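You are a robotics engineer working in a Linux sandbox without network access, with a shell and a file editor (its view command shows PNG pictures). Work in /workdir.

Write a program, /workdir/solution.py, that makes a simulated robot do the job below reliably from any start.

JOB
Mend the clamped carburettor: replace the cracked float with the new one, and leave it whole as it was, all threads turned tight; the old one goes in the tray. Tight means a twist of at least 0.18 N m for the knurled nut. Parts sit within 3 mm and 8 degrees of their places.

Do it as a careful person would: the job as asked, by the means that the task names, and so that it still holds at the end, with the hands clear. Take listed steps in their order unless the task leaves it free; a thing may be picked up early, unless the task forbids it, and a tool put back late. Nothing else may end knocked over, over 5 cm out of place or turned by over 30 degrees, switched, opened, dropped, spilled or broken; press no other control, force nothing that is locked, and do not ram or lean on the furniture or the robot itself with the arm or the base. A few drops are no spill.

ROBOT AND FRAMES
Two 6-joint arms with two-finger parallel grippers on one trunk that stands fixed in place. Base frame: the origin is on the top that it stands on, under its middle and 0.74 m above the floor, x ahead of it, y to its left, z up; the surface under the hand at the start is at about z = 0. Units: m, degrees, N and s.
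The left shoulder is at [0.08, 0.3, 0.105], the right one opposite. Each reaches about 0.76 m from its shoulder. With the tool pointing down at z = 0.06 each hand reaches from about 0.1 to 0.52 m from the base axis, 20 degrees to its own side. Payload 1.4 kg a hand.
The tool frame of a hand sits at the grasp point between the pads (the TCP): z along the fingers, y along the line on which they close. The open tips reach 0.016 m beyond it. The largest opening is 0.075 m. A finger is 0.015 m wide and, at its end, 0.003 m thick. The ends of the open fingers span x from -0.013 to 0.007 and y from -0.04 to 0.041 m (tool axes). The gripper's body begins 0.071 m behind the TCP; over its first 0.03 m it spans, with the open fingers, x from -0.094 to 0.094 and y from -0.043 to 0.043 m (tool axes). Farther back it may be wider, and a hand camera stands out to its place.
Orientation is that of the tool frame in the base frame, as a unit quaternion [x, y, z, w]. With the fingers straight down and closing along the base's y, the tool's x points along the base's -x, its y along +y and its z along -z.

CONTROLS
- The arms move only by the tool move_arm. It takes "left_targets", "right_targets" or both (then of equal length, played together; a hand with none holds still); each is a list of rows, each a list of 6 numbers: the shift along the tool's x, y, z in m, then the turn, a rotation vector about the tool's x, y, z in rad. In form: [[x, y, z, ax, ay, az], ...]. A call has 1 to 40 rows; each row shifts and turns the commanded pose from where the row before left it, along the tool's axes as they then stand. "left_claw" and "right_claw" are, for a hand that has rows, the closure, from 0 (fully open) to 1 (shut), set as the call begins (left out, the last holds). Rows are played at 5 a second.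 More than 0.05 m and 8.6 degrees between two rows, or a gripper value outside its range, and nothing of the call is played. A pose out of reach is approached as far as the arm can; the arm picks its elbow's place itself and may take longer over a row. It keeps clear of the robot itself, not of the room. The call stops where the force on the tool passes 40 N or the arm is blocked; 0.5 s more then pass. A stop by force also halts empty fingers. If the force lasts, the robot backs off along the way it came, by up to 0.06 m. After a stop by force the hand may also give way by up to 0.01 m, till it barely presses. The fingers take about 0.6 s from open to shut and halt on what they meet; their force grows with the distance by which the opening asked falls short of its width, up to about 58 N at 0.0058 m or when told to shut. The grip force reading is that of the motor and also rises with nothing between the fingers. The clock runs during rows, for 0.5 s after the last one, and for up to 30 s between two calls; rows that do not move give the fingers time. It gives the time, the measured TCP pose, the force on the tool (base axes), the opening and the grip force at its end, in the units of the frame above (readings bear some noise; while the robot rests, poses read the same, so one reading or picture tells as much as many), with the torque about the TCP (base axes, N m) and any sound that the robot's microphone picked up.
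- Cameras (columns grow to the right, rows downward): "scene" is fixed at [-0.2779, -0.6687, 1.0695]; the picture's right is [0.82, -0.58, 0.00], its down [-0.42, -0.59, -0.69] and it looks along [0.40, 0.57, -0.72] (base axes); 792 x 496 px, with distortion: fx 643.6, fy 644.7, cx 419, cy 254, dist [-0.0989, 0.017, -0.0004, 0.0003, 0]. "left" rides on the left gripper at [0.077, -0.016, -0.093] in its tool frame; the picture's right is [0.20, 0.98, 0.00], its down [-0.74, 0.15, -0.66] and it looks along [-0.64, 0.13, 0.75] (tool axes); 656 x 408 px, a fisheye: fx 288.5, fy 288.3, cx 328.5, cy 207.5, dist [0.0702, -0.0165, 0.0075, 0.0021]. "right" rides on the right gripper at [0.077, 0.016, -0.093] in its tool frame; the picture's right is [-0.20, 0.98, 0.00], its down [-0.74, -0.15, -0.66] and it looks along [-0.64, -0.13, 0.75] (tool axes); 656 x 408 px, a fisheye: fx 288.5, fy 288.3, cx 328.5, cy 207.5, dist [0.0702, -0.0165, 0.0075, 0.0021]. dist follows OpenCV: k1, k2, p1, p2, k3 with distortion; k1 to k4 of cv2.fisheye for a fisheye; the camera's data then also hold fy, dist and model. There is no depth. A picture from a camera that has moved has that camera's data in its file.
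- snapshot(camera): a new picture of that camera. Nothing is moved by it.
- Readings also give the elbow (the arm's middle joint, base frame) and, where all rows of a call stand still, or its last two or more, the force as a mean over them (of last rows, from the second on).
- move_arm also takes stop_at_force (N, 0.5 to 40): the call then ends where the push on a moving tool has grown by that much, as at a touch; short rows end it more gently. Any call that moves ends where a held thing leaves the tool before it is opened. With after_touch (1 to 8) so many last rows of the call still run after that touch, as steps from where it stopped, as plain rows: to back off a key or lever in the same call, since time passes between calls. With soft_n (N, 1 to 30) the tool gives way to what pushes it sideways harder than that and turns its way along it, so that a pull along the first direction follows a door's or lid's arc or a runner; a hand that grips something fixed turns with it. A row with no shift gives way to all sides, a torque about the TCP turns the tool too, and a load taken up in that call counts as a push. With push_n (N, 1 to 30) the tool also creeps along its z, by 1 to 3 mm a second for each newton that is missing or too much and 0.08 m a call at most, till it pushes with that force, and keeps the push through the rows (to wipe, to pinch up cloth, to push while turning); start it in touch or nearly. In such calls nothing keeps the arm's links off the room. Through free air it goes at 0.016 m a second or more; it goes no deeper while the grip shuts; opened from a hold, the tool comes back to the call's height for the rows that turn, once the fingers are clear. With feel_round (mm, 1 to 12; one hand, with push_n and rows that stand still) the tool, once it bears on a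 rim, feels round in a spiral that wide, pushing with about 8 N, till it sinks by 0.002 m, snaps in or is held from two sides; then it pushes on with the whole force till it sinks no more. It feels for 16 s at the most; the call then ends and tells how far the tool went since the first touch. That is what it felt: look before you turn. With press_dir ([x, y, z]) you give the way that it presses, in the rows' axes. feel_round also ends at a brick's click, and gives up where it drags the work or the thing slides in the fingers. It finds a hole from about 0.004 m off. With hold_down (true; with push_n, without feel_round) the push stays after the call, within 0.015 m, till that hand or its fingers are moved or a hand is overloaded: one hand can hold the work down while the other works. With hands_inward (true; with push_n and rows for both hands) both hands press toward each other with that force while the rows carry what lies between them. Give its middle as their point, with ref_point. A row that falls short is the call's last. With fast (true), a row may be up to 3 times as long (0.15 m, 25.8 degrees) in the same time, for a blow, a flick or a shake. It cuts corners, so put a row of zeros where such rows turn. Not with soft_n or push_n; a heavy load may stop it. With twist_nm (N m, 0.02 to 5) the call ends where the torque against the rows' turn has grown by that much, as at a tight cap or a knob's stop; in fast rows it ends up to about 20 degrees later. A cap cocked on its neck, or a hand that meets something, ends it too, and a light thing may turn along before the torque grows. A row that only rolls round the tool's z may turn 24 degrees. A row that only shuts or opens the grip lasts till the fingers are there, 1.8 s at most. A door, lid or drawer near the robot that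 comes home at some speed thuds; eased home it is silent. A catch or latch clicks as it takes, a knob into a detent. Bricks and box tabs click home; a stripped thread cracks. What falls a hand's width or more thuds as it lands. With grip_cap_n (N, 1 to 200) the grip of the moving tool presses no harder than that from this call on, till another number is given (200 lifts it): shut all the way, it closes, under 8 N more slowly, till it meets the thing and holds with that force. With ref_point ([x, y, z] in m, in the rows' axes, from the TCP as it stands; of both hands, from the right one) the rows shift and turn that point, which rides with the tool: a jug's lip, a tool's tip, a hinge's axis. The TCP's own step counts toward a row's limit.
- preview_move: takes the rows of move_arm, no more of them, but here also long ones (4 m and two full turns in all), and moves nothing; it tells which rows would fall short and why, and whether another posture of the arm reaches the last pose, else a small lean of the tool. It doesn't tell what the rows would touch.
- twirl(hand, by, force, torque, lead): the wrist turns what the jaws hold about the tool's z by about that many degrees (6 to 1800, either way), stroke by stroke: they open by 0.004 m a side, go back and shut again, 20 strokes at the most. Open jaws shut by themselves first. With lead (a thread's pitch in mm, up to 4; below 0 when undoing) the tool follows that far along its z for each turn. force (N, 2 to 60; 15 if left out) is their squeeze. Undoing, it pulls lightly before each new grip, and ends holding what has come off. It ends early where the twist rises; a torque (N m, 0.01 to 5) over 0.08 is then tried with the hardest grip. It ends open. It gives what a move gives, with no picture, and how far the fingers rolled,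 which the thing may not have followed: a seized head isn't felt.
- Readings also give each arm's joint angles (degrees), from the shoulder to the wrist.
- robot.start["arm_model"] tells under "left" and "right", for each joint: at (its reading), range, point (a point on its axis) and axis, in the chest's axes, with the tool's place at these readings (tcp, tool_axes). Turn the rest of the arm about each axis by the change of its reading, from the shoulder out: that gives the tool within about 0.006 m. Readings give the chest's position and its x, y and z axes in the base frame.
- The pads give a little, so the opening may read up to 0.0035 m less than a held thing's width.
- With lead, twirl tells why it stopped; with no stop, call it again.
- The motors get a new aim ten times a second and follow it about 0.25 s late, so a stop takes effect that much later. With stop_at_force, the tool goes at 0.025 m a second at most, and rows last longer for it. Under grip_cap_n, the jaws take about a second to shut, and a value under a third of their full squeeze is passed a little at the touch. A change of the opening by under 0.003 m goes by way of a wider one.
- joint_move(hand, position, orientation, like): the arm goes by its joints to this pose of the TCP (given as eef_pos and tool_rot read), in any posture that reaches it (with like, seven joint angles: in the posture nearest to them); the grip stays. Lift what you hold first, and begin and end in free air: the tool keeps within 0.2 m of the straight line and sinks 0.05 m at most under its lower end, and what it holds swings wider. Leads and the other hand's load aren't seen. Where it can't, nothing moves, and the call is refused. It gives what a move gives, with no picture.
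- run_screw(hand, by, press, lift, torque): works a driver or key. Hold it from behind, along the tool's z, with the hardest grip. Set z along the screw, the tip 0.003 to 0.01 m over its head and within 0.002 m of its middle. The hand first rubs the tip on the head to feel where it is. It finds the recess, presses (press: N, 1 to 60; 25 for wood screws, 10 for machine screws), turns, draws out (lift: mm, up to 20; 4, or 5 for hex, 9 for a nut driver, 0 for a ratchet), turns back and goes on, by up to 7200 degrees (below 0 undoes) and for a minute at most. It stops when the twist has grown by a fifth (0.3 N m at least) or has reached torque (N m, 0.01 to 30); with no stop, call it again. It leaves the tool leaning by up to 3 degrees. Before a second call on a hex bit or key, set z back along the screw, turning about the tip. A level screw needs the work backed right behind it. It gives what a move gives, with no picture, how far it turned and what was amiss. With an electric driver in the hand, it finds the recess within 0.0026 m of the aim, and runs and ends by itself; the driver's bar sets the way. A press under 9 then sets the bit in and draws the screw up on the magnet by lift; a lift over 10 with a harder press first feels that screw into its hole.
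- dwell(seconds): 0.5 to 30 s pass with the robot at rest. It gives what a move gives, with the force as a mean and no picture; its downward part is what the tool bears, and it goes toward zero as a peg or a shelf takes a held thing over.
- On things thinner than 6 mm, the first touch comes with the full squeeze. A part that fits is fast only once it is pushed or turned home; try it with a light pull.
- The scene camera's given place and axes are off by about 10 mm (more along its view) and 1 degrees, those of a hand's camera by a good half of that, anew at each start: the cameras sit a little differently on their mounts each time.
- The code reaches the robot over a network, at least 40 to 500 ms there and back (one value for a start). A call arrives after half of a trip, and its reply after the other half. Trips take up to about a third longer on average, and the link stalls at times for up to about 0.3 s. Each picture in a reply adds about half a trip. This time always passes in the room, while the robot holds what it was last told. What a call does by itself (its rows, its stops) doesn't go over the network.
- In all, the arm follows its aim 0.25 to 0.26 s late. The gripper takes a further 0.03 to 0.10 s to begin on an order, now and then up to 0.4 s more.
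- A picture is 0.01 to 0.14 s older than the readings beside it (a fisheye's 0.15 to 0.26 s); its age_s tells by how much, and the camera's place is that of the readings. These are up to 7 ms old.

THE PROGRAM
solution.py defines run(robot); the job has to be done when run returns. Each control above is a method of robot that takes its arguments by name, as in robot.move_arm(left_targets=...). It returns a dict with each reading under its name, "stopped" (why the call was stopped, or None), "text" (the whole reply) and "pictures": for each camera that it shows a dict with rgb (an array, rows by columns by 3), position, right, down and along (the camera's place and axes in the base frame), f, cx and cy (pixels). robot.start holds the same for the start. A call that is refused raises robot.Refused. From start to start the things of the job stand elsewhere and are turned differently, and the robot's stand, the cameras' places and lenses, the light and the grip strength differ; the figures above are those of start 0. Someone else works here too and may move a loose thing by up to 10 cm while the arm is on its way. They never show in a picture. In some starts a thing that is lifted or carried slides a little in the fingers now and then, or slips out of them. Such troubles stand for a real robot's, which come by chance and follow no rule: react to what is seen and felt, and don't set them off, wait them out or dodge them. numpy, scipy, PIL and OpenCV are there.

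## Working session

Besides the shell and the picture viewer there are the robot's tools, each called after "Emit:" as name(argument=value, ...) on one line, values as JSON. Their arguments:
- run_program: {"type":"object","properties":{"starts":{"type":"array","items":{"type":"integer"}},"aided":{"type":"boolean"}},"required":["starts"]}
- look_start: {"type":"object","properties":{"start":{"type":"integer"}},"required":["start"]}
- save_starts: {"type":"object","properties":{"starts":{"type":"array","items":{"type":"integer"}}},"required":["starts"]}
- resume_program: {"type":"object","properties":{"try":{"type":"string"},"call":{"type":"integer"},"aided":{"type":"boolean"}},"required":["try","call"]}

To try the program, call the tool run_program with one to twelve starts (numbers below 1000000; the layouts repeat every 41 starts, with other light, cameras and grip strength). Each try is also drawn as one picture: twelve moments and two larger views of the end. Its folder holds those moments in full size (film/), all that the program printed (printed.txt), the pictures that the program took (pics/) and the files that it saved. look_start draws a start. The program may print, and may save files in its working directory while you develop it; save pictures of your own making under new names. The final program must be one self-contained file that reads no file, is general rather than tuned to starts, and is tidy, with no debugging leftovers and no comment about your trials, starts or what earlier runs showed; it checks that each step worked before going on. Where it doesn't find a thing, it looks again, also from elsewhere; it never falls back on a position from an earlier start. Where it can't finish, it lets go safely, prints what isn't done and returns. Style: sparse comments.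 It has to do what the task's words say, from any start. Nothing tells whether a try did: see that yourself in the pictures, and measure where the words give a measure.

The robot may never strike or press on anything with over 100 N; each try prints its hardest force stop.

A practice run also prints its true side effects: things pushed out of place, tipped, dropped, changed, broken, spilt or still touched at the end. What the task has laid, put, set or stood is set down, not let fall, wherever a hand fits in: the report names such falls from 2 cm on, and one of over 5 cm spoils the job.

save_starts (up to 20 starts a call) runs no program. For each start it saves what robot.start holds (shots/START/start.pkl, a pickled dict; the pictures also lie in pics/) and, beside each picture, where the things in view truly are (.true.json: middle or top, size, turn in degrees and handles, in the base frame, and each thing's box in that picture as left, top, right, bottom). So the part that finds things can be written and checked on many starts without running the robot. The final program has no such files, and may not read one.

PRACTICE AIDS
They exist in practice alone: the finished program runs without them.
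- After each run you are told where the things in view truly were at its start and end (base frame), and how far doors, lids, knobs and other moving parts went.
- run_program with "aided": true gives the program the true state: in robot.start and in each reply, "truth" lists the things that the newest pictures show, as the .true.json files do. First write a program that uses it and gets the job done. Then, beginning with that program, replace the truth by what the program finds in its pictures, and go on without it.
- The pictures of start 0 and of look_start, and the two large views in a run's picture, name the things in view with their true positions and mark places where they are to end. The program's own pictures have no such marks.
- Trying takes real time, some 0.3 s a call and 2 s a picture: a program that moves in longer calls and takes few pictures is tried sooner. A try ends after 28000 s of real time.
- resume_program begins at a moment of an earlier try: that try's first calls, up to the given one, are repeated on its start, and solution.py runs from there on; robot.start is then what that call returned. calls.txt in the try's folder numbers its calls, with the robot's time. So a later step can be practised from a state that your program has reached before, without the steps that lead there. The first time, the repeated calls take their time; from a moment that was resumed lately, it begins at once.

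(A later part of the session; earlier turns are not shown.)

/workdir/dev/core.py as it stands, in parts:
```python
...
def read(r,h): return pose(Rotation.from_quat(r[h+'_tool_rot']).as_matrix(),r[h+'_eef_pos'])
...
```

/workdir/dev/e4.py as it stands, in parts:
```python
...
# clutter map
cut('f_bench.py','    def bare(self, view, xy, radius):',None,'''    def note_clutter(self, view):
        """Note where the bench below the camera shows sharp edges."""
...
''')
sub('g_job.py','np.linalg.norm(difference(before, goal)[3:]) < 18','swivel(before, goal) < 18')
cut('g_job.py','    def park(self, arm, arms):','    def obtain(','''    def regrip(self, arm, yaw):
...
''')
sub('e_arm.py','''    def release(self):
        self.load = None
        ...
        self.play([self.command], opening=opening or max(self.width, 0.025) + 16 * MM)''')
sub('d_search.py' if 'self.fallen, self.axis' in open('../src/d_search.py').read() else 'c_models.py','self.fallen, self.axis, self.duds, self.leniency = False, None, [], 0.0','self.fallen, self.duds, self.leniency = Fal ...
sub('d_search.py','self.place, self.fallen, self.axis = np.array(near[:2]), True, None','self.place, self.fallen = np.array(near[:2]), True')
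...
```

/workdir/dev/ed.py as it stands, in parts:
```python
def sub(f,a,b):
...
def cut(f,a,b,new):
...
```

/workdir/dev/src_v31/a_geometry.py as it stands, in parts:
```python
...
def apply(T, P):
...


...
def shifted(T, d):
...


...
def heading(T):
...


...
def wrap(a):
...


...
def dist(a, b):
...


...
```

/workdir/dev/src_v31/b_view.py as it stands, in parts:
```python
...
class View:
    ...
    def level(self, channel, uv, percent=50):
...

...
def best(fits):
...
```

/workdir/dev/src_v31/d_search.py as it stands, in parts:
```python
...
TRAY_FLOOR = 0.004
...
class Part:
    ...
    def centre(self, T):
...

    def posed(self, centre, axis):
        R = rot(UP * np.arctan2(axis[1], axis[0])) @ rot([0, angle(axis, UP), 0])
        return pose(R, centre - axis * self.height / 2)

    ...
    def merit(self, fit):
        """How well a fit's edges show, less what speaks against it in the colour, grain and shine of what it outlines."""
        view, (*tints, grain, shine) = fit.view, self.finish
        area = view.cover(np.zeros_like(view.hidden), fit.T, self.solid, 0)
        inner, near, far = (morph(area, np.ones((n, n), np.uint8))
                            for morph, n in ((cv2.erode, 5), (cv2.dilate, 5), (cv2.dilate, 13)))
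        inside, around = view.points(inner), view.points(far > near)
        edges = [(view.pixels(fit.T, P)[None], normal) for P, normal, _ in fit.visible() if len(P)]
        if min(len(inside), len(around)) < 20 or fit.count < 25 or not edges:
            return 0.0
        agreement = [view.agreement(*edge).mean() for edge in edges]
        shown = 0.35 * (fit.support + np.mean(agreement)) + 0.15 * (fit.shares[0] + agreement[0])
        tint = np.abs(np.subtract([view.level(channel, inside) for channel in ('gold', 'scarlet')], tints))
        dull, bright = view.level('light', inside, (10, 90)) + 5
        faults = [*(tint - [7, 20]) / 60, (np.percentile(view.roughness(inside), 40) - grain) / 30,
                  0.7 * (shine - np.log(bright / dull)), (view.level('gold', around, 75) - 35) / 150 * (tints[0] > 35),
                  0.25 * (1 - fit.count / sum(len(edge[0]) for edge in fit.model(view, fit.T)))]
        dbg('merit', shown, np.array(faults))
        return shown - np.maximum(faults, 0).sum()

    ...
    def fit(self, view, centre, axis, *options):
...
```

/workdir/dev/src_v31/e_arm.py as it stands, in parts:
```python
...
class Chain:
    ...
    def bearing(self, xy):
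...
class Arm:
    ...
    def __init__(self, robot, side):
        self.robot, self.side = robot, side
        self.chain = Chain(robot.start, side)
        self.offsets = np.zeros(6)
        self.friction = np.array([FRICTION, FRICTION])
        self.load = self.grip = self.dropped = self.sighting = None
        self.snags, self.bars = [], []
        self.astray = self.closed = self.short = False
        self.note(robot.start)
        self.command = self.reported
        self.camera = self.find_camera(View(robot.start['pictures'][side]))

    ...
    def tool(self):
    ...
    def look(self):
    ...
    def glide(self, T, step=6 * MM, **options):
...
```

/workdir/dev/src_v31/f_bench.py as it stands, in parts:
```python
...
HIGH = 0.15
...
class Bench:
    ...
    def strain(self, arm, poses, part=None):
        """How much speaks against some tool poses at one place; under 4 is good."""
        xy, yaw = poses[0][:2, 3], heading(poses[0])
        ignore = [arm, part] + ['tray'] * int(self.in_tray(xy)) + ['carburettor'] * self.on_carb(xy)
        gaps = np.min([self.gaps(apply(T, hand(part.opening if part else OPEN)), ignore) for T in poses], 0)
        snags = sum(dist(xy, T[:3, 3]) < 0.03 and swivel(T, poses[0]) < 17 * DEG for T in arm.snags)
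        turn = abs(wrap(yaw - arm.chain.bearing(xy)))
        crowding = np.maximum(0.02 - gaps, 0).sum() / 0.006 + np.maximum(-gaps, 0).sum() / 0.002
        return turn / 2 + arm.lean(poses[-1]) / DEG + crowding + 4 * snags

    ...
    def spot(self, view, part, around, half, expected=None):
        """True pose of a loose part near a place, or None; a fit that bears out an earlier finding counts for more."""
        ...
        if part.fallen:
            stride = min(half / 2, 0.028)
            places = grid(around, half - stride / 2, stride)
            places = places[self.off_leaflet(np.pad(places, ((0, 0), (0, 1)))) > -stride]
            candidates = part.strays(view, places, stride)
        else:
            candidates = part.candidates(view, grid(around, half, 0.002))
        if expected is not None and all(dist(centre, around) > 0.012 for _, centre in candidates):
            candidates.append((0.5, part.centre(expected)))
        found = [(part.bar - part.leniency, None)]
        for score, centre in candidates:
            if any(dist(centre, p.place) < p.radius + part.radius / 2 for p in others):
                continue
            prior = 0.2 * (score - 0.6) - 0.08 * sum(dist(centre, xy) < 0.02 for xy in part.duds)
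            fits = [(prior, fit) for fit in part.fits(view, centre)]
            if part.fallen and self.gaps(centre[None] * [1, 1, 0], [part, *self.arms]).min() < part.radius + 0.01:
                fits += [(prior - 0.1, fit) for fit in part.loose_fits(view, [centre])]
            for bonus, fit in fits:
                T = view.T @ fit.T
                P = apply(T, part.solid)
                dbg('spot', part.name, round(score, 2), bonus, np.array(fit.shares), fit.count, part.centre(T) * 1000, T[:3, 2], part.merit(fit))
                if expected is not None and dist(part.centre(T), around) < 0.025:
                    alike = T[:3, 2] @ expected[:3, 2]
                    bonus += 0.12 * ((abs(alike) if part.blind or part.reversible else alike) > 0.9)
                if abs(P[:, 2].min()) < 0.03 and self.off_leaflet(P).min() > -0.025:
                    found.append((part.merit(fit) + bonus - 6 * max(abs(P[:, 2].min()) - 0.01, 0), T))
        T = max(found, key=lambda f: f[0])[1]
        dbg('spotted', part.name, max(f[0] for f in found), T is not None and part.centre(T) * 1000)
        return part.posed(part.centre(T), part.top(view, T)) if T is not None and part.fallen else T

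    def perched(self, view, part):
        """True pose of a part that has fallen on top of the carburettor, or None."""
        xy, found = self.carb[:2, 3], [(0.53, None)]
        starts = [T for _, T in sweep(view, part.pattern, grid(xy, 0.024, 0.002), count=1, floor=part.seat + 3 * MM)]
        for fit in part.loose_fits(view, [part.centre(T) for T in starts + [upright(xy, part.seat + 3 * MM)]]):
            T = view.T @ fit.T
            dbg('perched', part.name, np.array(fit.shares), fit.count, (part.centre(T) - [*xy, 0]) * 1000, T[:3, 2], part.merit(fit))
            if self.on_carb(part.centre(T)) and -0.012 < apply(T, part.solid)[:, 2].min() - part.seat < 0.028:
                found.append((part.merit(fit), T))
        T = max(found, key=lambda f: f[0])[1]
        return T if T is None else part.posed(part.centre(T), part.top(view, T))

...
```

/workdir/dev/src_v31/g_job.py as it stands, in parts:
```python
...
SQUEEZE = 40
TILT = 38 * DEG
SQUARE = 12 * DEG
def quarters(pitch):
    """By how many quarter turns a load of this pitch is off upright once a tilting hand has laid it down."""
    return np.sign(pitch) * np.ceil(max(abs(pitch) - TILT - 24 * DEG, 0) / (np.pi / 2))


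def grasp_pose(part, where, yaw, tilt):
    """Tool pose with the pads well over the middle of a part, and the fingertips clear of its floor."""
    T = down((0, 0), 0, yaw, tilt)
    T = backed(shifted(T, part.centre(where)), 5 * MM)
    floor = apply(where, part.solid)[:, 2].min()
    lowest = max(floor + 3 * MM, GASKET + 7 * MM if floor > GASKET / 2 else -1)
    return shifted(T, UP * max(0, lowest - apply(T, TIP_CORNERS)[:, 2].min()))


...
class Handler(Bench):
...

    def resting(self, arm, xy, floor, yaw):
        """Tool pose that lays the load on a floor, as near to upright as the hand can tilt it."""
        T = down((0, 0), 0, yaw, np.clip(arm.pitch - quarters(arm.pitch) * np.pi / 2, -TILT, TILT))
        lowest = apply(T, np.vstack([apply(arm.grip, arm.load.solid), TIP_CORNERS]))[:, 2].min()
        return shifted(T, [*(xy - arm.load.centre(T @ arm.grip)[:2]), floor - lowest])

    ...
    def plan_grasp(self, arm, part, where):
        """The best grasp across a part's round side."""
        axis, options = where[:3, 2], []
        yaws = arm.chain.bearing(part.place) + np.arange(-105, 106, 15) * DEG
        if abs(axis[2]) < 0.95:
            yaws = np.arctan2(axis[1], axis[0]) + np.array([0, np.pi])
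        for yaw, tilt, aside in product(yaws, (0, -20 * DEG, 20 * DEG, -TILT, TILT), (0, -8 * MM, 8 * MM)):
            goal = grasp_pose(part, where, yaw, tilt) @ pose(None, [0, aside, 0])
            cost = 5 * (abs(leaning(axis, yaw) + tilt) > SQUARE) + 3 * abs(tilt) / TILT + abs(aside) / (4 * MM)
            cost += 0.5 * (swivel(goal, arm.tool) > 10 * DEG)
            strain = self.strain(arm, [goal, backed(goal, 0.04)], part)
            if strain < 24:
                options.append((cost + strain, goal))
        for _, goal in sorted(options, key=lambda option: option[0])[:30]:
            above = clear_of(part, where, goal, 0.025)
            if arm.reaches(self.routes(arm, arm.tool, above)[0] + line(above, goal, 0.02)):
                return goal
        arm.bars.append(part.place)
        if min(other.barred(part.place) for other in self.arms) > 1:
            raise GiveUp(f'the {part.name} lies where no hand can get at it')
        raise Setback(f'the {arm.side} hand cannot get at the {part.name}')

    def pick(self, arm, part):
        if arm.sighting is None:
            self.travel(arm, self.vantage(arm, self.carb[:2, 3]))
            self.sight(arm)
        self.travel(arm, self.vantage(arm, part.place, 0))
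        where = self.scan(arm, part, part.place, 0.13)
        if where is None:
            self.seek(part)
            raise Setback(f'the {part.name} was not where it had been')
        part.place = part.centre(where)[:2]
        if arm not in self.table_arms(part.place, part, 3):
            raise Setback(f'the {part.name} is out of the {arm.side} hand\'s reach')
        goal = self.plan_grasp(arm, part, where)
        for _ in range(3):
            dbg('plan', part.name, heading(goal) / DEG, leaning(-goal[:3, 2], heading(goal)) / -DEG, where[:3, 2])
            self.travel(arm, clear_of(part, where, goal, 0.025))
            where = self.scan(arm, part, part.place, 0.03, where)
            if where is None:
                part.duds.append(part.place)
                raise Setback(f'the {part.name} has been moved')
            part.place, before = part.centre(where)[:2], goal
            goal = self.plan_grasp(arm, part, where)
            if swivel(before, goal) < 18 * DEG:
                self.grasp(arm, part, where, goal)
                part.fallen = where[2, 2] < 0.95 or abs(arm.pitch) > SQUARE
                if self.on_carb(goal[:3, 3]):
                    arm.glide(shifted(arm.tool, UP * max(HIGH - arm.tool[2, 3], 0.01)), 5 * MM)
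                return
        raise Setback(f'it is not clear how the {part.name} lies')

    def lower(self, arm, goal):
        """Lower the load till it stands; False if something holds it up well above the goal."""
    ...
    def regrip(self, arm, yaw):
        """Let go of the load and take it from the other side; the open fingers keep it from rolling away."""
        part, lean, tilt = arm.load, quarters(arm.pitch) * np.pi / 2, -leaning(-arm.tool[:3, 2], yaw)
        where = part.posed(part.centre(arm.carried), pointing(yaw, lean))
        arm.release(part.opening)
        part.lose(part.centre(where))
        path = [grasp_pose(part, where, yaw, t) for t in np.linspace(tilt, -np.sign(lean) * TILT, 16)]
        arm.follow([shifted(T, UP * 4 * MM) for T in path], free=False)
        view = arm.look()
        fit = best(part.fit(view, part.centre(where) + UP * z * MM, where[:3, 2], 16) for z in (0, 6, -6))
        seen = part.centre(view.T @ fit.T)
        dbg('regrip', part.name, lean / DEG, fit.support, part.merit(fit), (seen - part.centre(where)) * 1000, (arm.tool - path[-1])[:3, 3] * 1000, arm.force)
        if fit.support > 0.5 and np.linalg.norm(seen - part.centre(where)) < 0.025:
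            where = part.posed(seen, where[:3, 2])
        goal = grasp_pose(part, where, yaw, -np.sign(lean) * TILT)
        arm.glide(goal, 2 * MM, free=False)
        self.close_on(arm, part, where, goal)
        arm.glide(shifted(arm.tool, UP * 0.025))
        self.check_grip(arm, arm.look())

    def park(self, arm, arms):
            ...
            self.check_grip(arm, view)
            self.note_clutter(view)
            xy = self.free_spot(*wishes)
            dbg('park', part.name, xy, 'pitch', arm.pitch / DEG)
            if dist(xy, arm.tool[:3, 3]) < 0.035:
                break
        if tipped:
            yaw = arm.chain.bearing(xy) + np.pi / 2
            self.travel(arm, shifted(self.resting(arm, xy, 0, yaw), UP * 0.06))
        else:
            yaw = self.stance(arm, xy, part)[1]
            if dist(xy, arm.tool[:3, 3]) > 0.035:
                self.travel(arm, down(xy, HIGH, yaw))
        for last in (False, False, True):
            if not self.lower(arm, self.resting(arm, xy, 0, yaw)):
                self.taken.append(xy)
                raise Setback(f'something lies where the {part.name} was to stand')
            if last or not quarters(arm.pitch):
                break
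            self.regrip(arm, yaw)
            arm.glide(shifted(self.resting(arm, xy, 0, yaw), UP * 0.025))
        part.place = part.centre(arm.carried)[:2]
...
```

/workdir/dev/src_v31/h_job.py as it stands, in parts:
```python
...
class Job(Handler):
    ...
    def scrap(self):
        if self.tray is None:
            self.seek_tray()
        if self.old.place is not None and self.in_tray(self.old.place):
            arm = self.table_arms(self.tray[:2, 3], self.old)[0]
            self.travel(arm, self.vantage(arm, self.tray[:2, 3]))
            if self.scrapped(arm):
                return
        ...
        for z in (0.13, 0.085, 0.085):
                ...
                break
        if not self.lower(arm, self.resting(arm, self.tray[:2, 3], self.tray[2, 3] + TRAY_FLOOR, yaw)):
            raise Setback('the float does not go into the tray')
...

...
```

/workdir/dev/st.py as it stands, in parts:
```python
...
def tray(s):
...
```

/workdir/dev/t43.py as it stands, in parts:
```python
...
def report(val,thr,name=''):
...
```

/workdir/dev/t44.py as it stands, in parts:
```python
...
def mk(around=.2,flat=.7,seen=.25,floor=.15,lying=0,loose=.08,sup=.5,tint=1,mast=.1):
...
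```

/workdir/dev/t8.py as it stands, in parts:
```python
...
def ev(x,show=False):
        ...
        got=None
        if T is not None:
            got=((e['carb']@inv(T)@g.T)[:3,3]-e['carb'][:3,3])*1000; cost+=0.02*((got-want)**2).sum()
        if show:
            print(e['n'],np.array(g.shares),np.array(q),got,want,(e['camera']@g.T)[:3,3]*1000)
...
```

```bash
cd /workdir/dev; python - <<'E'
from ed import *
sub('g_job.py','TILT = 38 * DEG','TILT = 43 * DEG\nSLANTS = np.radians([0, -20, 20, -38, 38])')
sub('g_job.py','abs(pitch) - TILT - 24 * DEG','abs(pitch) - TILT - 15 * DEG')
sub('g_job.py','product(yaws, (0, -20 * DEG, 20 * DEG, -TILT, TILT), (0, -8 * MM, 8 * MM))','product(yaws, SLANTS, (0, -8 * MM, 8 * MM))')
sub('g_job.py','3 * abs(tilt) / TILT','3 * abs(tilt) / SLANTS.max()')
cut('g_job.py','        view = arm.look()\n        fit = best(part.fit(','        goal = grasp_pose(part, where, yaw, -np.sign(lean) * TILT)','''        seen = self.spot(arm.look(), part, part.place, 0.02, where)
        dbg('regrip', part.name, lean / DEG, seen is not None and ((part.centre(seen) - part.centre(where)) * 1000, seen[:3, 2] @ where[:3, 2]), (arm.tool - path[-1])[:3, 3] * 1000, arm.force)
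        if seen is not None and np.linalg.norm(part.centre(seen) - part.centre(where)) < 0.025:
            where = part.posed(part.centre(seen), (where if abs(seen[:3, 2] @ where[:3, 2]) > 0.7 else seen)[:3, 2])
''')
sub('g_job.py','for last in (False, False, True):','for last in (False, False, False, True):')
sub('g_job.py','''    def resting(self, arm, xy, floor, yaw):
        """Tool pose that lays the load on a floor, as near to upright as the hand can tilt it."""
''','''    def resting(self, arm, xy, yaw, floor=None):
        """Tool pose that lays the load on a floor or the bench, as near to upright as the hand can tilt it."""
        floor = arm.floor if floor is None else floor
''')
s=open('/workdir/src/g_job.py').read().replace('self.resting(arm, xy, 0, yaw)','self.resting(arm, xy, yaw)'); open('/workdir/src/g_job.py','w').write(s)
sub('h_job.py','self.resting(arm, self.tray[:2, 3], self.tray[2, 3] + TRAY_FLOOR, yaw)','self.resting(arm, self.tray[:2, 3], yaw, self.tray[2, 3] + TRAY_FLOOR)')
sub('e_arm.py','        self.offsets = np.zeros(6)\n','        self.offsets, self.floor = np.zeros(6), 0.0\n')
sub('g_job.py','''                    arm.glide(shifted(arm.tool, UP * max(HIGH - arm.tool[2, 3], 0.01)), 5 * MM)
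                return
''','''                    arm.glide(shifted(arm.tool, UP * max(HIGH - arm.tool[2, 3], 0.01)), 5 * MM)
                else:
                    arm.floor = 0.6 * part.footing(where)
                return
''')
sub('g_job.py','    floor = apply(where, part.solid)[:, 2].min()\n','    floor = part.footing(where)\n')
sub('d_search.py','''    def posed(self, centre, axis):''','''    def footing(self, T):
        return apply(T, self.solid)[:, 2].min()

    def posed(self, centre, axis):''')
sub('f_bench.py','-0.012 < apply(T, part.solid)[:, 2].min() - part.seat < 0.028','-0.012 < part.footing(T) - part.seat < 0.028')
E
grep -n "def spot" -A42 ../src/f_bench.py | head -5; cat /tmp/f0.txt
```

```text
301:    def spot(self, view, part, around, half, expected=None):
302-        """True pose of a loose part near a place, or None; a fit that bears out an earlier finding counts for more."""
303-        others = [p for p in self.parts if p is not part and p.place is not None and not p.fallen
304-                  and abs(p.finish[0] - part.finish[0]) < 10]
305-        if part.fallen:
fallen 614
```

```bash
cd /workdir/dev; python - <<'E'
from ed import *
sub('f_bench.py','''                  and abs(p.finish[0] - part.finish[0]) < 10]
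''','''                  and abs(p.finish[0] - part.finish[0]) < 10]
        floor = UP * (0 if expected is None else 0.7 * np.clip(part.footing(expected), -0.025, 0.025))
        view.T = shifted(view.T, -floor)
''')
sub('f_bench.py','candidates.append((0.5, part.centre(expected)))','candidates.append((0.5, part.centre(expected) - floor))')
sub('f_bench.py','''            prior = 0.2 * (score - 0.6) - 0.08 * sum(dist(centre, xy) < 0.02 for xy in part.duds)
''','''            duds = sum(dist(centre, xy) < 0.02 for xy in part.duds)
            prior = 0.2 * (score - 0.6) - 0.08 * duds
''')
sub('f_bench.py','bonus += 0.12 * ((abs(alike)','bonus += (0.12 + 0.14 * duds) * ((abs(alike)')
sub('f_bench.py','''        return part.posed(part.centre(T), part.top(view, T)) if T is not None and part.fallen else T
''','''        if T is not None:
            return shifted(part.posed(part.centre(T), part.top(view, T)) if part.fallen else T, floor)
''')
E
sleep 420; cat /tmp/f0.txt
```

```text
fallen 614
```

```bash
cd /workdir/dev; for f in t37.py t4[0-7].py; do echo "== $f"; head -c 1500 $f; done | head -150
```

```text
== t37.py
from core import *
import core,sys,time,collections
from t24 import bench,NAME
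from multiprocessing import Pool
# collect all candidate fits on logged pictures of fallen parts
core.dbg=lambda *a:None
def setup(e):
    b,P=bench(e); b.arms=[]; part=P[e['target']]; part.fallen=True; part.duds=[]; v=view_of(e)
    if not e['close']: b.cover_carb(v)
    return b,part,v
def job(e):
    b,part,v=setup(e); c=np.array(e['t']['centre'])
    around,half=(c[:2]+[.004,-.003],.03) if e['close'] else (e['tool'][:2,3],.18)
    stride=min(half/2,.028); places=grid(around,half-stride/2,stride)
    places=places[b.off_leaflet(np.pad(places,((0,0),(0,1))))>-stride]
    cands=part.strays(v,places,stride); out=[]
    for score,centre in cands:
        fits=[(0,f) for f in part.fits(v,centre)]
        if b.gaps(centre[None]*[1,1,0],[part]).min()<part.radius+.01: fits+=[(1,f) for f in part.loose_fits(v,[centre])]
        for loose,f in fits: out.append(dict(score=score,centre=centre,loose=loose,T=f.T,support=f.support,shares=f.shares,count=f.count,merit=part.merit(f)))
    return out
if __name__=='__main__':
    seen=set(); E=[]
    for e in pickle.load(open('/tmp/fallen.pkl','rb')):
        c=np.array(e['t']['centre']); key=(e['run'],e['target'],tuple((c*200).round()),tuple((e['tool'][:3,3]*30).round()))
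        if key in seen or c[2]>.05: continue
        seen.add(key); E.append(dict(e,close=bool(e['tool'][2,3]<.11 and dist(c,e['tool'][:3,3])<.06)))
    print(len(E),collections.Counter((e['target== t40.py
from core import *
import core,sys,time
from t24 import bench
core.dbg=lambda *a:None
ims=[]
for run in sys.argv[1:]:
    L=[e for e in load(run) if e['kind']=='hand' and e['caller']=='park']
    for e in L[:2]:
        b,P=bench(e); b.rough=np.zeros(len(CELLS),bool); v=b.cover_fixtures(view_of(e)); v.cover(v.hidden,inv(e['camera'])@e['grip'],P[e['load']].solid,3); b.note_clutter(v)
        xy=e['tool'][:2,3]; print(run,e['n'],xy,b.rough.sum(),b.clutter(xy[None],P[e['load']].radius+.018))
        im=draw(v,[(v.pixels(inv(v.T),np.pad(CELLS[b.rough],((0,0),(0,1)))),(0,0,255)),(v.pixels(inv(v.T),lathe((44,0))+[*xy,0]),(0,255,0))],1); ims.append(cv2.resize(im,None,fx=.75,fy=.75))
while len(ims)%3: ims.append(ims[0]*0)
cv2.imwrite('/tmp/m.png',np.vstack([np.hstack(ims[i:i+3]) for i in range(0,len(ims),3)]))
== t41.py
import pickle,numpy as np,collections
np.set_printoptions(precision=2,suppress=True,linewidth=170)
X=pickle.load(open('/tmp/feats.pkl','rb'))
def label(r):
    d=abs(r['got']-r['tilt']); d=min(d,abs(180-r['got']-r['tilt'])) if r['part']!='cup' else d
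    if r['err']>.04: return 'false'
    if r['err']<.028 and d<14: return 'ok'
    return 'pose'
def valid(r): return abs(r['floor'])<.03 and r['offleaf']>-.025 and r['other']>0
if __name__=='__main__':
  for part in ('nut','cup','new float'):
    G=collections.defaultdict(list)
    for pic in X:
        by=collections.defaultdict(list)
        for r in pic:
            if r['part']==part and valid(r): by[label(r)].append(r)
        for k,v in by.items():
            r=max(v,key=lambda r:r['merit']); G[k+('' if k!='ok' else ' lying' if 45<r['tilt']<135 else ' standing')+(' close' if r['close'] and k=='ok' else '')].append(r)
    for k,v in sorted(G.items()):
        if k=='false': v=sorted(v,key=lambda r:-r['merit'])[:len(v)//4+1]
        q=lambda f:np.nanpercentile([f(r) for r in v],[5,50,95])
        print(part,k,len(v)); print('   merit',q(lambda r:r['merit']),'sil',q(lambda r:r['sil']),'inner',q(lambda r:r['inner']),'ag0',q(lambda r:r['ag0']),'score',q(lambda r:r['score']),'seen',q(lambda r:r['seen']))
        print('   gold',q(lambda r:r['I'][2,0]),'out',q(lambda r:r['O'][2,0]),'scar',q(lambda r:r['I'][2,1]),'out',q(lambda r:r['O'][2,1]),'rough',q(lambda r:r['rough']),'floor',q(lambda r:r['floor']*1000))
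== t42.py
from core import *
from t41 import X,label,valid
from t39 import F
from t37 import setup
import sys
E,_=pickle.load(open('/tmp/cands.pkl','rb'))
def shine(r): return np.log((r['I'][4,2]+5)/(r['I'][0,2]+5))
def gallery(rows,f='/tmp/m.png',val=lambda r:r['merit']):
    ims=[]
    for r in rows:
        e=[e for e in E if e['run']==r['run'] and e['n']==r['n'] and e['target']==r['part']][0]; b,part,v=setup(e); uv=fitpts(F(v,part.features,r['T']))
        sc=float(np.clip(90/np.ptp(uv,axis=0).max(),1,4)); im=around(draw(v,[(uv[::2],(0,0,255))],sc),uv,sc,75)
        cv2.putText(im,'%.2f s%.2f'%(val(r),shine(r)),(2,12),0,.45,(255,255,0),1); cv2.putText(im,r['run'][:3]+r['run'][-3:]+':%d'%r['n'],(2,145),0,.4,(255,255,0),1); ims.append(im)
    cv2.imwrite(f,np.vstack([np.hstack((ims[i:i+10]+[ims[0]*0]*10)[:10]) for i in range(0,len(ims),10)]))
def tops(part,lab,n,val=lambda r:r['merit'],sign=-1):
    v=[max(c,key=val) for c in ([r for r in pic if r['part']==part and valid(r) and label(r)==lab] for pic in X) if c]
    return sorted(v,key=lambda r:sign*val(r))[:n]
if __name__=='__main__':
    gallery(tops('nut','false',20)+tops('new float','false',10)+tops('cup','false',20)+tops('cup','ok',10,sign=1)+tops('nut','ok',10,sign=1))
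== t43.py
from core import *
from t41 import X,label,valid
from t42 import shine,gallery,tops
from scipy.optimize import minimize
FIN={p.name:p.finish for p in make_parts()}
def mast(r): return min(dist(r['pos'],xy)-rad for xy,rad in (((0,0),.054),((.08,.3),.05),((.08,-.3),.05),((-.05,0),.05)))
def fe(r):
    *t,g=FIN[r['part']]; tint=np.abs(r['I'][2,:2]-t); gold=r['part']!='cup'
    return dict(support=r['support'],ag=r['ag'],sil=r['sil'],ag0=r['ag0'],tint=np.maximum(tint-[7,20],0).sum()/60,rough=max(r['rough']-g,0)/30,hidden=max(.7-r['seen'],0),seen=min(r['seen'],1),
        flat=max(.5-shine(r),0),around=gold*max(r['O'][3,0]-35,0)/30,stain=max(abs(r['I'][4,0]-r['I'][0,0])-15,0)/30,score=r['score'],floor=max(abs(r['floor'])-.008,0)*50,lying=45<r['got']<135,loose=r['loose'],mast=mast(r)<.005,one=1)
def train(keys):
    rows=[]
    for pic in X:
        ok=[r for r in pic if valid(r) and label(r)=='ok']
        if ok:
            r=max(ok,key=lambda r:r['merit'])
            if r['merit']>.4: rows.append((r,1,6 if 45<r['tilt']<135 else 3))
        rows+=[(r,0,1) for r in pic if valid(r) and label(r)=='false']
    A=np.array([[fe(r)[k] for k in keys] for r,_,_ in rows],float); y=np.array([a[1] for a in rows]); w=np.array([a[2] for a in rows])
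    f=lambda x:(w*np.logaddexp(0,-(2*y-1)*(A@x))).sum()+.02*(x[:-1]**2).sum()
    x=minimize(f,np.zeros(len(keys))).x; return x,f(x)
def report(val,thr,name=''):
    out=[]
    for part in ('nut','cup','new float'):
        ok=np.array([val(r) for == t44.py
from t43 import *
for pic in X:
    for r in pic: r['f']=fe(r)
def mk(around=.2,flat=.7,seen=.25,floor=.15,lying=0,loose=.08,sup=.5,tint=1,mast=.1):
    def val(r):
        f=r['f']; return sup*f['support']+(1-sup)*f['ag']-tint*f['tint']-f['rough']-flat*f['flat']-around*f['around']-seen*(1-f['seen'])+.2*(f['score']-.6)-floor*f['floor']-lying*f['lying']-loose*f['loose']-mast*f['mast']
    return val
if __name__=='__main__':
  for kw in (dict(),dict(sup=.6),dict(around=.1),dict(floor=0),dict(mast=0),dict(lying=.02),dict(seen=.15)):
    print(kw); report(mk(**kw),.48)
  val=mk(sup=.6); gallery(tops('nut','false',10,val)+tops('cup','false',20,val)+tops('cup','ok',10,val,1)+tops('nut','ok',10,val,1),val=val)
== t45.py
from core import *
import core,sys
from t24 import bench
from multiprocessing import Pool
# cracked float: value of the true fit and of the best false one
def job(a):
    e,fallen=a; b,P=bench(e); b.arms=[]; part=P['cracked float']; part.fallen=fallen; part.duds=[]; part.leniency=.5; v=view_of(e); log=[]; core.dbg=lambda *a: log.append(a)
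    if e['load']: v.cover(v.hidden,inv(e['camera'])@e['grip'],P[e['load']].solid,3)
    class A: tool=shifted(e['tool'],UP*(.1-e['tool'][2,3])); look=lambda:v
    b.scan(A,part,e['tool'][:2,3],.15)
    t=[t for t in e['truth'] if t['name']=='cracked float']; c=t and np.array(t[0]['centre'])
    S=[(a[-1]+a[3]-6*max(abs(a[6][2]-11)/1000-.01,0),bool(t) and dist(a[6]/1000,c)<.04,a[6]) for a in log if a[0]=='spot' and abs(a[6][2]-11)<35]
    where='none' if not t or c[2]>.05 or dist(c,e['tool'][:3,3])>.13 else 'tray' if t[0]['foot_top_z'][0]>.002 else 'bench'
    return e['run'],e['n'],fallen,where,max([s[0] for s in S if s[1]] or [0]),max([(s[0],s[2].tolist()) for s in S if not s[1]] or [(0,0)])
if __name__=='__main__':
    E=[]
    for r in ('019','020','021','022','023','024','025','026','027'):
        for e in load(r):
            if e['kind']!='hand' or not e['truth'] or e['carb'] is None or 'places' not in e: continue
            t=[t for t in e['truth'] if t['name']=='cracked float']
            if t and t[0]['centre'][2]<.013 and dist(t[0]['centre'],e['tool'][:3,3])<.13: E+=[(e,False),(e,True)]
            elif e['caller']=='scan' and e== t46.py
from core import *
import core
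from t41 import X,label,valid
from t39 import F
```

```bash
cd /workdir/dev; cat t39.py | head -30; cat > t48.py <<'E'
from t44 import *
import t43
def mk2(k,base,per):
    v0=mk(around=0,sup=.6,mast=0,floor=.12)
    def val(r): return v0(r)-(r['part']!='cup')*max(r['O'][k,0]-base,0)/per
    return val
for k,base,per in ((3,35,150),(3,35,300),(3,35,1e9),(2,35,150),(2,30,100),(2,30,150),(1,25,100)):
    print(k,base,per); report(mk2(k,base,per),.49)
E
OMP_NUM_THREADS=1 python t48.py; cat /tmp/f0.txt
```

```text
Shell command timed out.
Tool interaction exceeded 880.0 seconds.
```

```bash

```

```text
(no output)
```

```bash
cat /tmp/f0.txt; free -g; ps aux --sort=-%mem | head -5 | cut -c1-150; ls -la /tmp/*.pkl; df -h /tmp /workdir | cat; cd /workdir/dev; head -c 1800 t39.py
```

```text
fallen 614
               total        used        free      shared  buff/cache   available
Mem:               3           0           3           0           0           3
Swap:              0           0           0
USER       PID %CPU %MEM    VSZ   RSS TTY      STAT START   TIME COMMAND
root         1  0.3  0.3  67852 13456 ?        S<Ll 12:21   2:15 /process_api --firecracker-init --addr 0.0.0.0:2024 --max-ws-buffer-size 32768 --bloc
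agent     9371  0.0  0.1   5392  4264 ?        Ss   23:51   0:00 bash /dev/fd/3
agent     9386  0.0  0.1   7112  4208 ?        R    23:51   0:00 ps aux --sort=-%mem
-rw-r--r-- 1 agent agent   1154948 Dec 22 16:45 /tmp/R.pkl
-rw-r--r-- 1 agent agent   2116473 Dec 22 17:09 /tmp/R2.pkl
-rw-r--r-- 1 agent agent   4587423 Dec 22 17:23 /tmp/R3.pkl
-rw-r--r-- 1 agent agent         5 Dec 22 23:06 /tmp/R_fallen.pkl
-rw-r--r-- 1 agent agent     84915 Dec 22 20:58 /tmp/R_perched.pkl
-rw-r--r-- 1 agent agent    157764 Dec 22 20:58 /tmp/R_plain.pkl
-rw-r--r-- 1 agent agent 185827886 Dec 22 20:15 /tmp/cands.pkl
-rw-r--r-- 1 agent agent 494437726 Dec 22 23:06 /tmp/fallen.pkl
-rw-r--r-- 1 agent agent  21254341 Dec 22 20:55 /tmp/feats.pkl
-rw-r--r-- 1 agent agent     62155 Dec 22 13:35 /tmp/rows.pkl
Filesystem      Size  Used Avail Use% Mounted on
/dev/vda        252G  6.1G   76G   8% /
/dev/vda        252G  6.1G   76G   8% /
from core import *
import core,sys,time,collections
from t37 import setup
from multiprocessing import Pool
class F(Fit):
    def __init__(s,view,model,T): s.view,s.model,s.T=view,model,T
def feats(a):
    e,C=a; b,part,v=setup(e); c=np.array(e['t']['centre']); out=[]
    for k in C:
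        fit=F(v,part.features,k['T']); T=v.T@k['T']; P=apply(T,part.solid); *tints,grain=part.finish
        mask=v.cover(np.zeros_like(v.hidden),fit.T,part.solid,0)
        uv=np.argwhere(cv2.erode(mask,np.ones((5,5),np.uint8)))[:,::-1]; uv=uv[v.shows(uv)]
        uo=np.argwhere(cv2.dilate(mask,np.ones((13,13),np.uint8))>cv2.dilate(mask,np.ones((5,5),np.uint8)))[:,::-1]; uo=uo[v.shows(uo)]
        edges=[(v.pixels(fit.T,P_)[None],n) for P_,n,_ in fit.visible() if len(P_)]
        if len(uv)<20 or k['count']<25 or not edges or len(uo)<10 or not k['shares']: continue
        ag=[v.agreement(*ed).mean() for ed in edges]
        ch=lambda u:np.array([sample(v.channels[c_],u[None])[0] for c_ in ('gold','scarlet','light')])
        I,O=ch(uv),ch(uo)
        r=dict(k,run=e['run'],n=e['n'],part=part.name,close=e['close'],tilt=e['t']['tilt'],err=dist(part.centre(T),c),got=angle(T[:3,2],UP)/DEG,floor=P[:,2].min(),
            offleaf=b.off_leaflet(P).min(),sil=k['shares'][0],inner=np.mean(k['shares'][1:]) if len(k['shares'])>1 else np.nan,ag0=ag[0],ag=np.mean(ag),agin=np.mean(ag[1:]) if len(ag)>1 else np.nan,
            I=np.percentile(I,[10,25,50,75,90],axis=1),O=np.percentile(O,[10,25,50,75,90],axis=1),rough=np.percentile(v.roughness(uv),40),roughO=np.percentile(v.roughness(uo),60),
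            seen=k['count']/sum(len(ed[0]) for ed in fit.model(v,fit.T)),area=len(uv),pos=part.centre(T),axis=T[:3,2],range=np.linalg.norm(k['T'][:3,3]),
            other=min([dist(part.centre(T),p.place)-p.radius-par
```

```bash
cd /workdir/dev; rm /tmp/fallen.pkl; tail -c 700 t43.py; echo; OMP_NUM_THREADS=1 timeout 200 python t48.py
```

```text
    r=max(c,key=val); wrong+=val(r)>thr and label(r)!='ok'
        print(name,part,'ok',len(ok),np.percentile(ok,[2,5,10,25,50]),'missed',(ok<thr).sum(),'| false',len(fa),fa[:5],'taken',(fa>thr).sum(),'outranked',wrong)
if __name__=='__main__':
    old=lambda r:r['merit']+.2*(r['score']-.6)-.04*(45<r['got']<135)-.12*r['loose']
    report(old,.58,'old')
    for keys in (list(fe(X[0][0])),['support','ag','tint','rough','seen','flat','around','score','floor','lying','loose','mast','one']):
        x,l=train(keys); print(round(l),{k:round(float(v/(x[0]+x[1])),2) for k,v in zip(keys,x)},x[0]+x[1])
        val=lambda r:sum(fe(r)[k]*v for k,v in zip(keys,x))/(x[0]+x[1])
        report(val,0,'new')
Traceback (most recent call last):
  File "/workdir/dev/t48.py", line 1, in <module>
    from t44 import *
  File "/workdir/dev/t44.py", line 3, in <module>
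    for r in pic: r['f']=fe(r)
                         ~~^^^
  File "/workdir/dev/t43.py", line 8, in fe
    *t,g=FIN[r['part']]; tint=np.abs(r['I'][2,:2]-t); gold=r['part']!='cup'
                                     ~~~~~~~~~~~~^~
ValueError: operands could not be broadcast together with shapes (2,) (3,) 
```

```bash
cd /workdir/dev; sed -i 's/\*t,g=FIN/*t,g,_=FIN/' t43.py; OMP_NUM_THREADS=1 timeout 200 python t48.py
```

```text
3 35 150
 nut ok 120 [0.5  0.6  0.63 0.72 0.81] missed 3 | false 143 [0.55 0.52 0.52 0.5  0.49] taken 4 outranked 0
 cup ok 103 [0.42 0.48 0.56 0.68 0.75] missed 6 | false 247 [0.54 0.53 0.52 0.49 0.49] taken 5 outranked 0
 new float ok 47 [0.62 0.67 0.69 0.74 0.8 ] missed 0 | false 28 [0.41 0.36 0.32 0.32 0.31] taken 0 outranked 0
3 35 300
 nut ok 120 [0.5  0.6  0.63 0.72 0.81] missed 3 | false 143 [0.62 0.59 0.54 0.52 0.52] taken 9 outranked 1
 cup ok 103 [0.42 0.48 0.56 0.68 0.75] missed 6 | false 247 [0.54 0.53 0.52 0.49 0.49] taken 5 outranked 0
 new float ok 47 [0.63 0.67 0.69 0.74 0.8 ] missed 0 | false 28 [0.41 0.36 0.35 0.33 0.33] taken 0 outranked 0
3 35 1000000000.0
 nut ok 120 [0.5  0.6  0.64 0.72 0.81] missed 3 | false 143 [0.69 0.67 0.62 0.58 0.57] taken 29 outranked 1
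 cup ok 103 [0.42 0.48 0.56 0.68 0.75] missed 6 | false 247 [0.54 0.53 0.52 0.49 0.49] taken 5 outranked 0
 new float ok 47 [0.63 0.67 0.69 0.74 0.8 ] missed 0 | false 28 [0.46 0.42 0.42 0.41 0.41] taken 0 outranked 0
2 35 150
 nut ok 120 [0.5  0.6  0.63 0.72 0.81] missed 3 | false 143 [0.66 0.58 0.58 0.56 0.54] taken 11 outranked 1
 cup ok 103 [0.42 0.48 0.56 0.68 0.75] missed 6 | false 247 [0.54 0.53 0.52 0.49 0.49] taken 5 outranked 0
 new float ok 47 [0.63 0.67 0.69 0.74 0.8 ] missed 0 | false 28 [0.44 0.42 0.42 0.41 0.4 ] taken 0 outranked 0
2 30 100
 nut ok 120 [0.5  0.59 0.61 0.72 0.8 ] missed 3 | false 143 [0.6  0.57 0.56 0.54 0.52] taken 6 outranked 1
 cup ok 103 [0.42 0.48 0.56 0.68 0.75] missed 6 | false 247 [0.54 0.53 0.52 0.49 0.49] taken 5 outranked 0
 new float ok 47 [0.63 0.67 0.69 0.74 0.8 ] missed 0 | false 28 [0.42 0.42 0.41 0.4  0.4 ] taken 0 outranked 0
2 30 150
 nut ok 120 [0.5  0.6  0.62 0.72 0.8 ] missed 3 | false 143 [0.62 0.57 0.56 0.55 0.54] taken 7 outranked 1
 cup ok 103 [0.42 0.48 0.56 0.68 0.75] missed 6 | false 247 [0.54 0.53 0.52 0.49 0.49] taken 5 outranked 0
 new float ok 47 [0.63 0.67 0.69 0.74 0.8 ] missed 0 | false 28 [0.42 0.42 0.41 0.41 0.4 ] taken 0 outranked 0
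1 25 100
 nut ok 120 [0.5  0.56 0.61 0.71 0.8 ] missed 3 | false 143 [0.67 0.62 0.62 0.57 0.56] taken 20 outranked 1
 cup ok 103 [0.42 0.48 0.56 0.68 0.75] missed 6 | false 247 [0.54 0.53 0.52 0.49 0.49] taken 5 outranked 0
 new float ok 47 [0.63 0.67 0.69 0.74 0.8 ] missed 0 | false 28 [0.46 0.42 0.42 0.41 0.41] taken 0 outranked 0
```

```bash
cd /workdir/dev; python - <<'E'
from ed import *
sub('d_search.py',"(view.level('gold', around, 75) - 35) / 150","(view.level('gold', around) - 30) / 100")
sub('f_bench.py',"xy, yaw = poses[0][:2, 3], heading(poses[0])\n        ignore","xy = poses[0][:2, 3]\n        ignore")
sub('f_bench.py',"turn = abs(wrap(yaw - arm.chain.bearing(xy)))","turn = abs(wrap(heading(poses[0]) - arm.chain.bearing(xy)))")
E
cd ..; dev/build.sh ', stop=3, extra=harness.flips()' 'harness.QUIET=True'; cat solution.py; cat dev/sum.sh
```

```text
import sys
sys.path.insert(0, "/workdir/dev")
import harness
harness.QUIET=True
def run(robot):
    harness.run(robot, stop=3, extra=harness.flips())
#!/bin/bash
# sum.sh run_start [from call] [lines]
grep -E '>>>|INJECT|plan|truth|REPLY|gauge|grasp|shut|park|lower|pull|entry|seat|circled|nut down' /workdir/runs/$1/dbg.txt | awk -v n=${2:-0} '{c=substr($1,2)+0} c>=n' | sed 's/tray\[[^]]*\]//; s/; the commanded pose is now the measured one//' | awk '/truth/{k=$0; sub(/^[^]]*\]/,"",k); if(k==last) next; last=k} {print}' | head -${3:-40} | cut -c1-170
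```

Emit:
run_program(starts=[76,66], aided=true)

```text
start 76: the program ran to its end; ended at 528 s after 228 calls; force stops 0; side effects: none; picture: runs/034_start76/film.png
truly, at the start (base frame, m): clamped carburettor middle [0.091, 0.145, 0.053], turned -98.0 degrees; new float middle [0.196, 0.103, 0.011], turned 135.0 degrees; float cup middle [0.091, 0.145, 0.083], turned -98.0 degrees; knurled nut middle [0.091, 0.145, 0.107], turned -98.0 degrees; choke knob middle [0.448, -0.318, 0.054], slid to 0.0 (shut 0.0, open 0.013); pilot jet middle [0.495, -0.315, 0.083], turned -70.0 degrees; carburettor leaflet middle [0.411, 0.254, 0.133], turned -91.0 degrees; idle screw middle [0.483, -0.352, 0.079], turned to 180.0 degrees (shut 0.0, open 540.0); throttle lever middle [0.47, -0.343, 0.047], turned to -0.0 degrees (shut 0.0, open 75.0); oily cotton waste middle [0.367, -0.234, 0.016]; stripped carburettor middle [0.493, -0.308, 0.046], turned -70.0 degrees; bowl screw middle [0.51, -0.189, 0.003], turned 72.0 degrees; bowl screw middle [0.56, -0.237, 0.003], turned 9.0 degrees; twin float middle [0.554, -0.201, 0.009], turned -67.0 degrees; plunger nut middle [0.528, -0.164, 0.006], turned -125.0 degrees; pebble middle [0.212, 0.447, 0.002], turned -40.0 degrees
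truly, at the end (base frame, m): clamped carburettor middle [0.091, 0.145, 0.053], turned -98.0 degrees; new float middle [0.196, 0.103, 0.011], turned 135.0 degrees; float cup middle [0.159, -0.005, 0.017], turned -77.0 degrees; knurled nut middle [0.244, 0.194, 0.008], turned 59.0 degrees; cracked float middle [0.091, 0.144, 0.077], turned -98.0 degrees; scrap top [0.247, -0.124, 0.004], turned -175.0 degrees; tray middle [0.247, -0.124, 0.012], turned -175.0 degrees; big screwdriver middle [0.307, -0.461, 0.013], turned 33.0 degrees; oily cotton waste middle [0.367, -0.234, 0.016]; choke knob middle [0.448, -0.318, 0.054], slid to 0.0 (shut 0.0, open 0.013); throttle lever middle [0.47, -0.343, 0.047], turned to -0.0 degrees (shut 0.0, open 75.0); idle screw middle [0.483, -0.352, 0.079], turned to 180.0 degrees (shut 0.0, open 540.0); pilot jet middle [0.495, -0.315, 0.083], turned -70.0 degrees; stripped carburettor middle [0.493, -0.308, 0.046], turned -70.0 degrees; carburettor leaflet middle [0.411, 0.254, 0.133], turned -91.0 degrees; fallen leaf middle [0.484, -0.552, 0.001], turned -120.0 degrees
truly, parts that move: choke knob slides from 0 (shut) to 13 (open) mm: 0 at the start, 0 to 0 on the way, 0 at the end; idle screw turns from 0 (shut) to 540 (open) degrees: 180 at the start, 180 to 180 on the way, 180 at the end; throttle lever turns from 0 (shut) to 75 (open) degrees: -0 at the start, -0 to -0 on the way, -0 at the end
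[228] FINISHED
real 742.8472878932953 robot 527.9

start 66: the program ran to its end; ended at 657 s after 306 calls; force stops 0; side effects: none; picture: runs/034_start66/film.png
truly, at the start (base frame, m): clamped carburettor middle [0.155, -0.145, 0.053], turned -92.0 degrees; new float middle [0.191, -0.008, 0.011], turned 48.0 degrees; float cup middle [0.155, -0.145, 0.083], turned -92.0 degrees; knurled nut middle [0.155, -0.145, 0.107], turned -92.0 degrees; scrap top [0.332, -0.194, 0.004], turned 143.0 degrees; oily cotton waste middle [0.367, -0.334, 0.016]; carburettor leaflet middle [0.404, 0.166, 0.133], turned -90.0 degrees; choke knob middle [0.448, -0.418, 0.054], slid to 0.0 (shut 0.0, open 0.013); bowl screw middle [0.51, -0.289, 0.003], turned 72.0 degrees; tray middle [0.332, -0.194, 0.012], turned 143.0 degrees; stripped carburettor middle [0.493, -0.408, 0.046], turned -70.0 degrees; plunger nut middle [0.528, -0.264, 0.006], turned -125.0 degrees; throttle lever middle [0.47, -0.443, 0.047], turned to -0.0 degrees (shut 0.0, open 75.0); sweet wrapper middle [0.233, 0.359, 0.0], its own corners [[0.211, 0.356, 0.0], [0.249, 0.345, 0.0], [0.255, 0.362, 0.0], [0.216, 0.374, 0.0]], 100% lying open; pebble middle [0.212, 0.347, 0.002], turned -40.0 degrees; idle screw middle [0.483, -0.452, 0.079], turned to 180.0 degrees (shut 0.0, open 540.0)
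truly, at the end (base frame, m): clamped carburettor middle [0.155, -0.145, 0.053], turned -92.0 degrees; new float middle [0.191, -0.008, 0.011], turned 48.0 degrees; float cup middle [0.239, -0.337, 0.017], turned -4.0 degrees; knurled nut middle [0.212, -0.461, 0.013], turned -47.0 degrees; cracked float middle [0.156, -0.145, 0.077], turned -92.0 degrees; scrap top [0.332, -0.194, 0.004], turned 143.0 degrees; oily cotton waste middle [0.374, -0.314, 0.016]; pebble middle [0.212, 0.347, 0.002], turned -40.0 degrees; sweet wrapper middle [0.233, 0.359, 0.0], its own corners [[0.211, 0.356, 0.0], [0.249, 0.345, 0.0], [0.255, 0.362, 0.0], [0.216, 0.374, 0.0]], 100% lying open; tray middle [0.332, -0.194, 0.012], turned 143.0 degrees; choke knob middle [0.448, -0.418, 0.054], slid to 0.0 (shut 0.0, open 0.013); throttle lever middle [0.47, -0.443, 0.047], turned to -0.0 degrees (shut 0.0, open 75.0); big screwdriver middle [0.307, -0.561, 0.013], turned 33.0 degrees; stripped carburettor middle [0.493, -0.408, 0.046], turned -70.0 degrees; idle screw middle [0.483, -0.452, 0.079], turned to 180.0 degrees (shut 0.0, open 540.0); plunger nut middle [0.528, -0.264, 0.006], turned -125.0 degrees
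truly, parts that move: choke knob slides from 0 (shut) to 13 (open) mm: 0 at the start, 0 to 0 on the way, 0 at the end; throttle lever turns from 0 (shut) to 75 (open) degrees: -0 at the start, -0 to -0 on the way, -0 at the end; idle screw turns from 0 (shut) to 540 (open) degrees: 180 at the start, 180 to 180 on the way, 180 at the end
[306] FINISHED
real 899.0932469367981 robot 657.0
```

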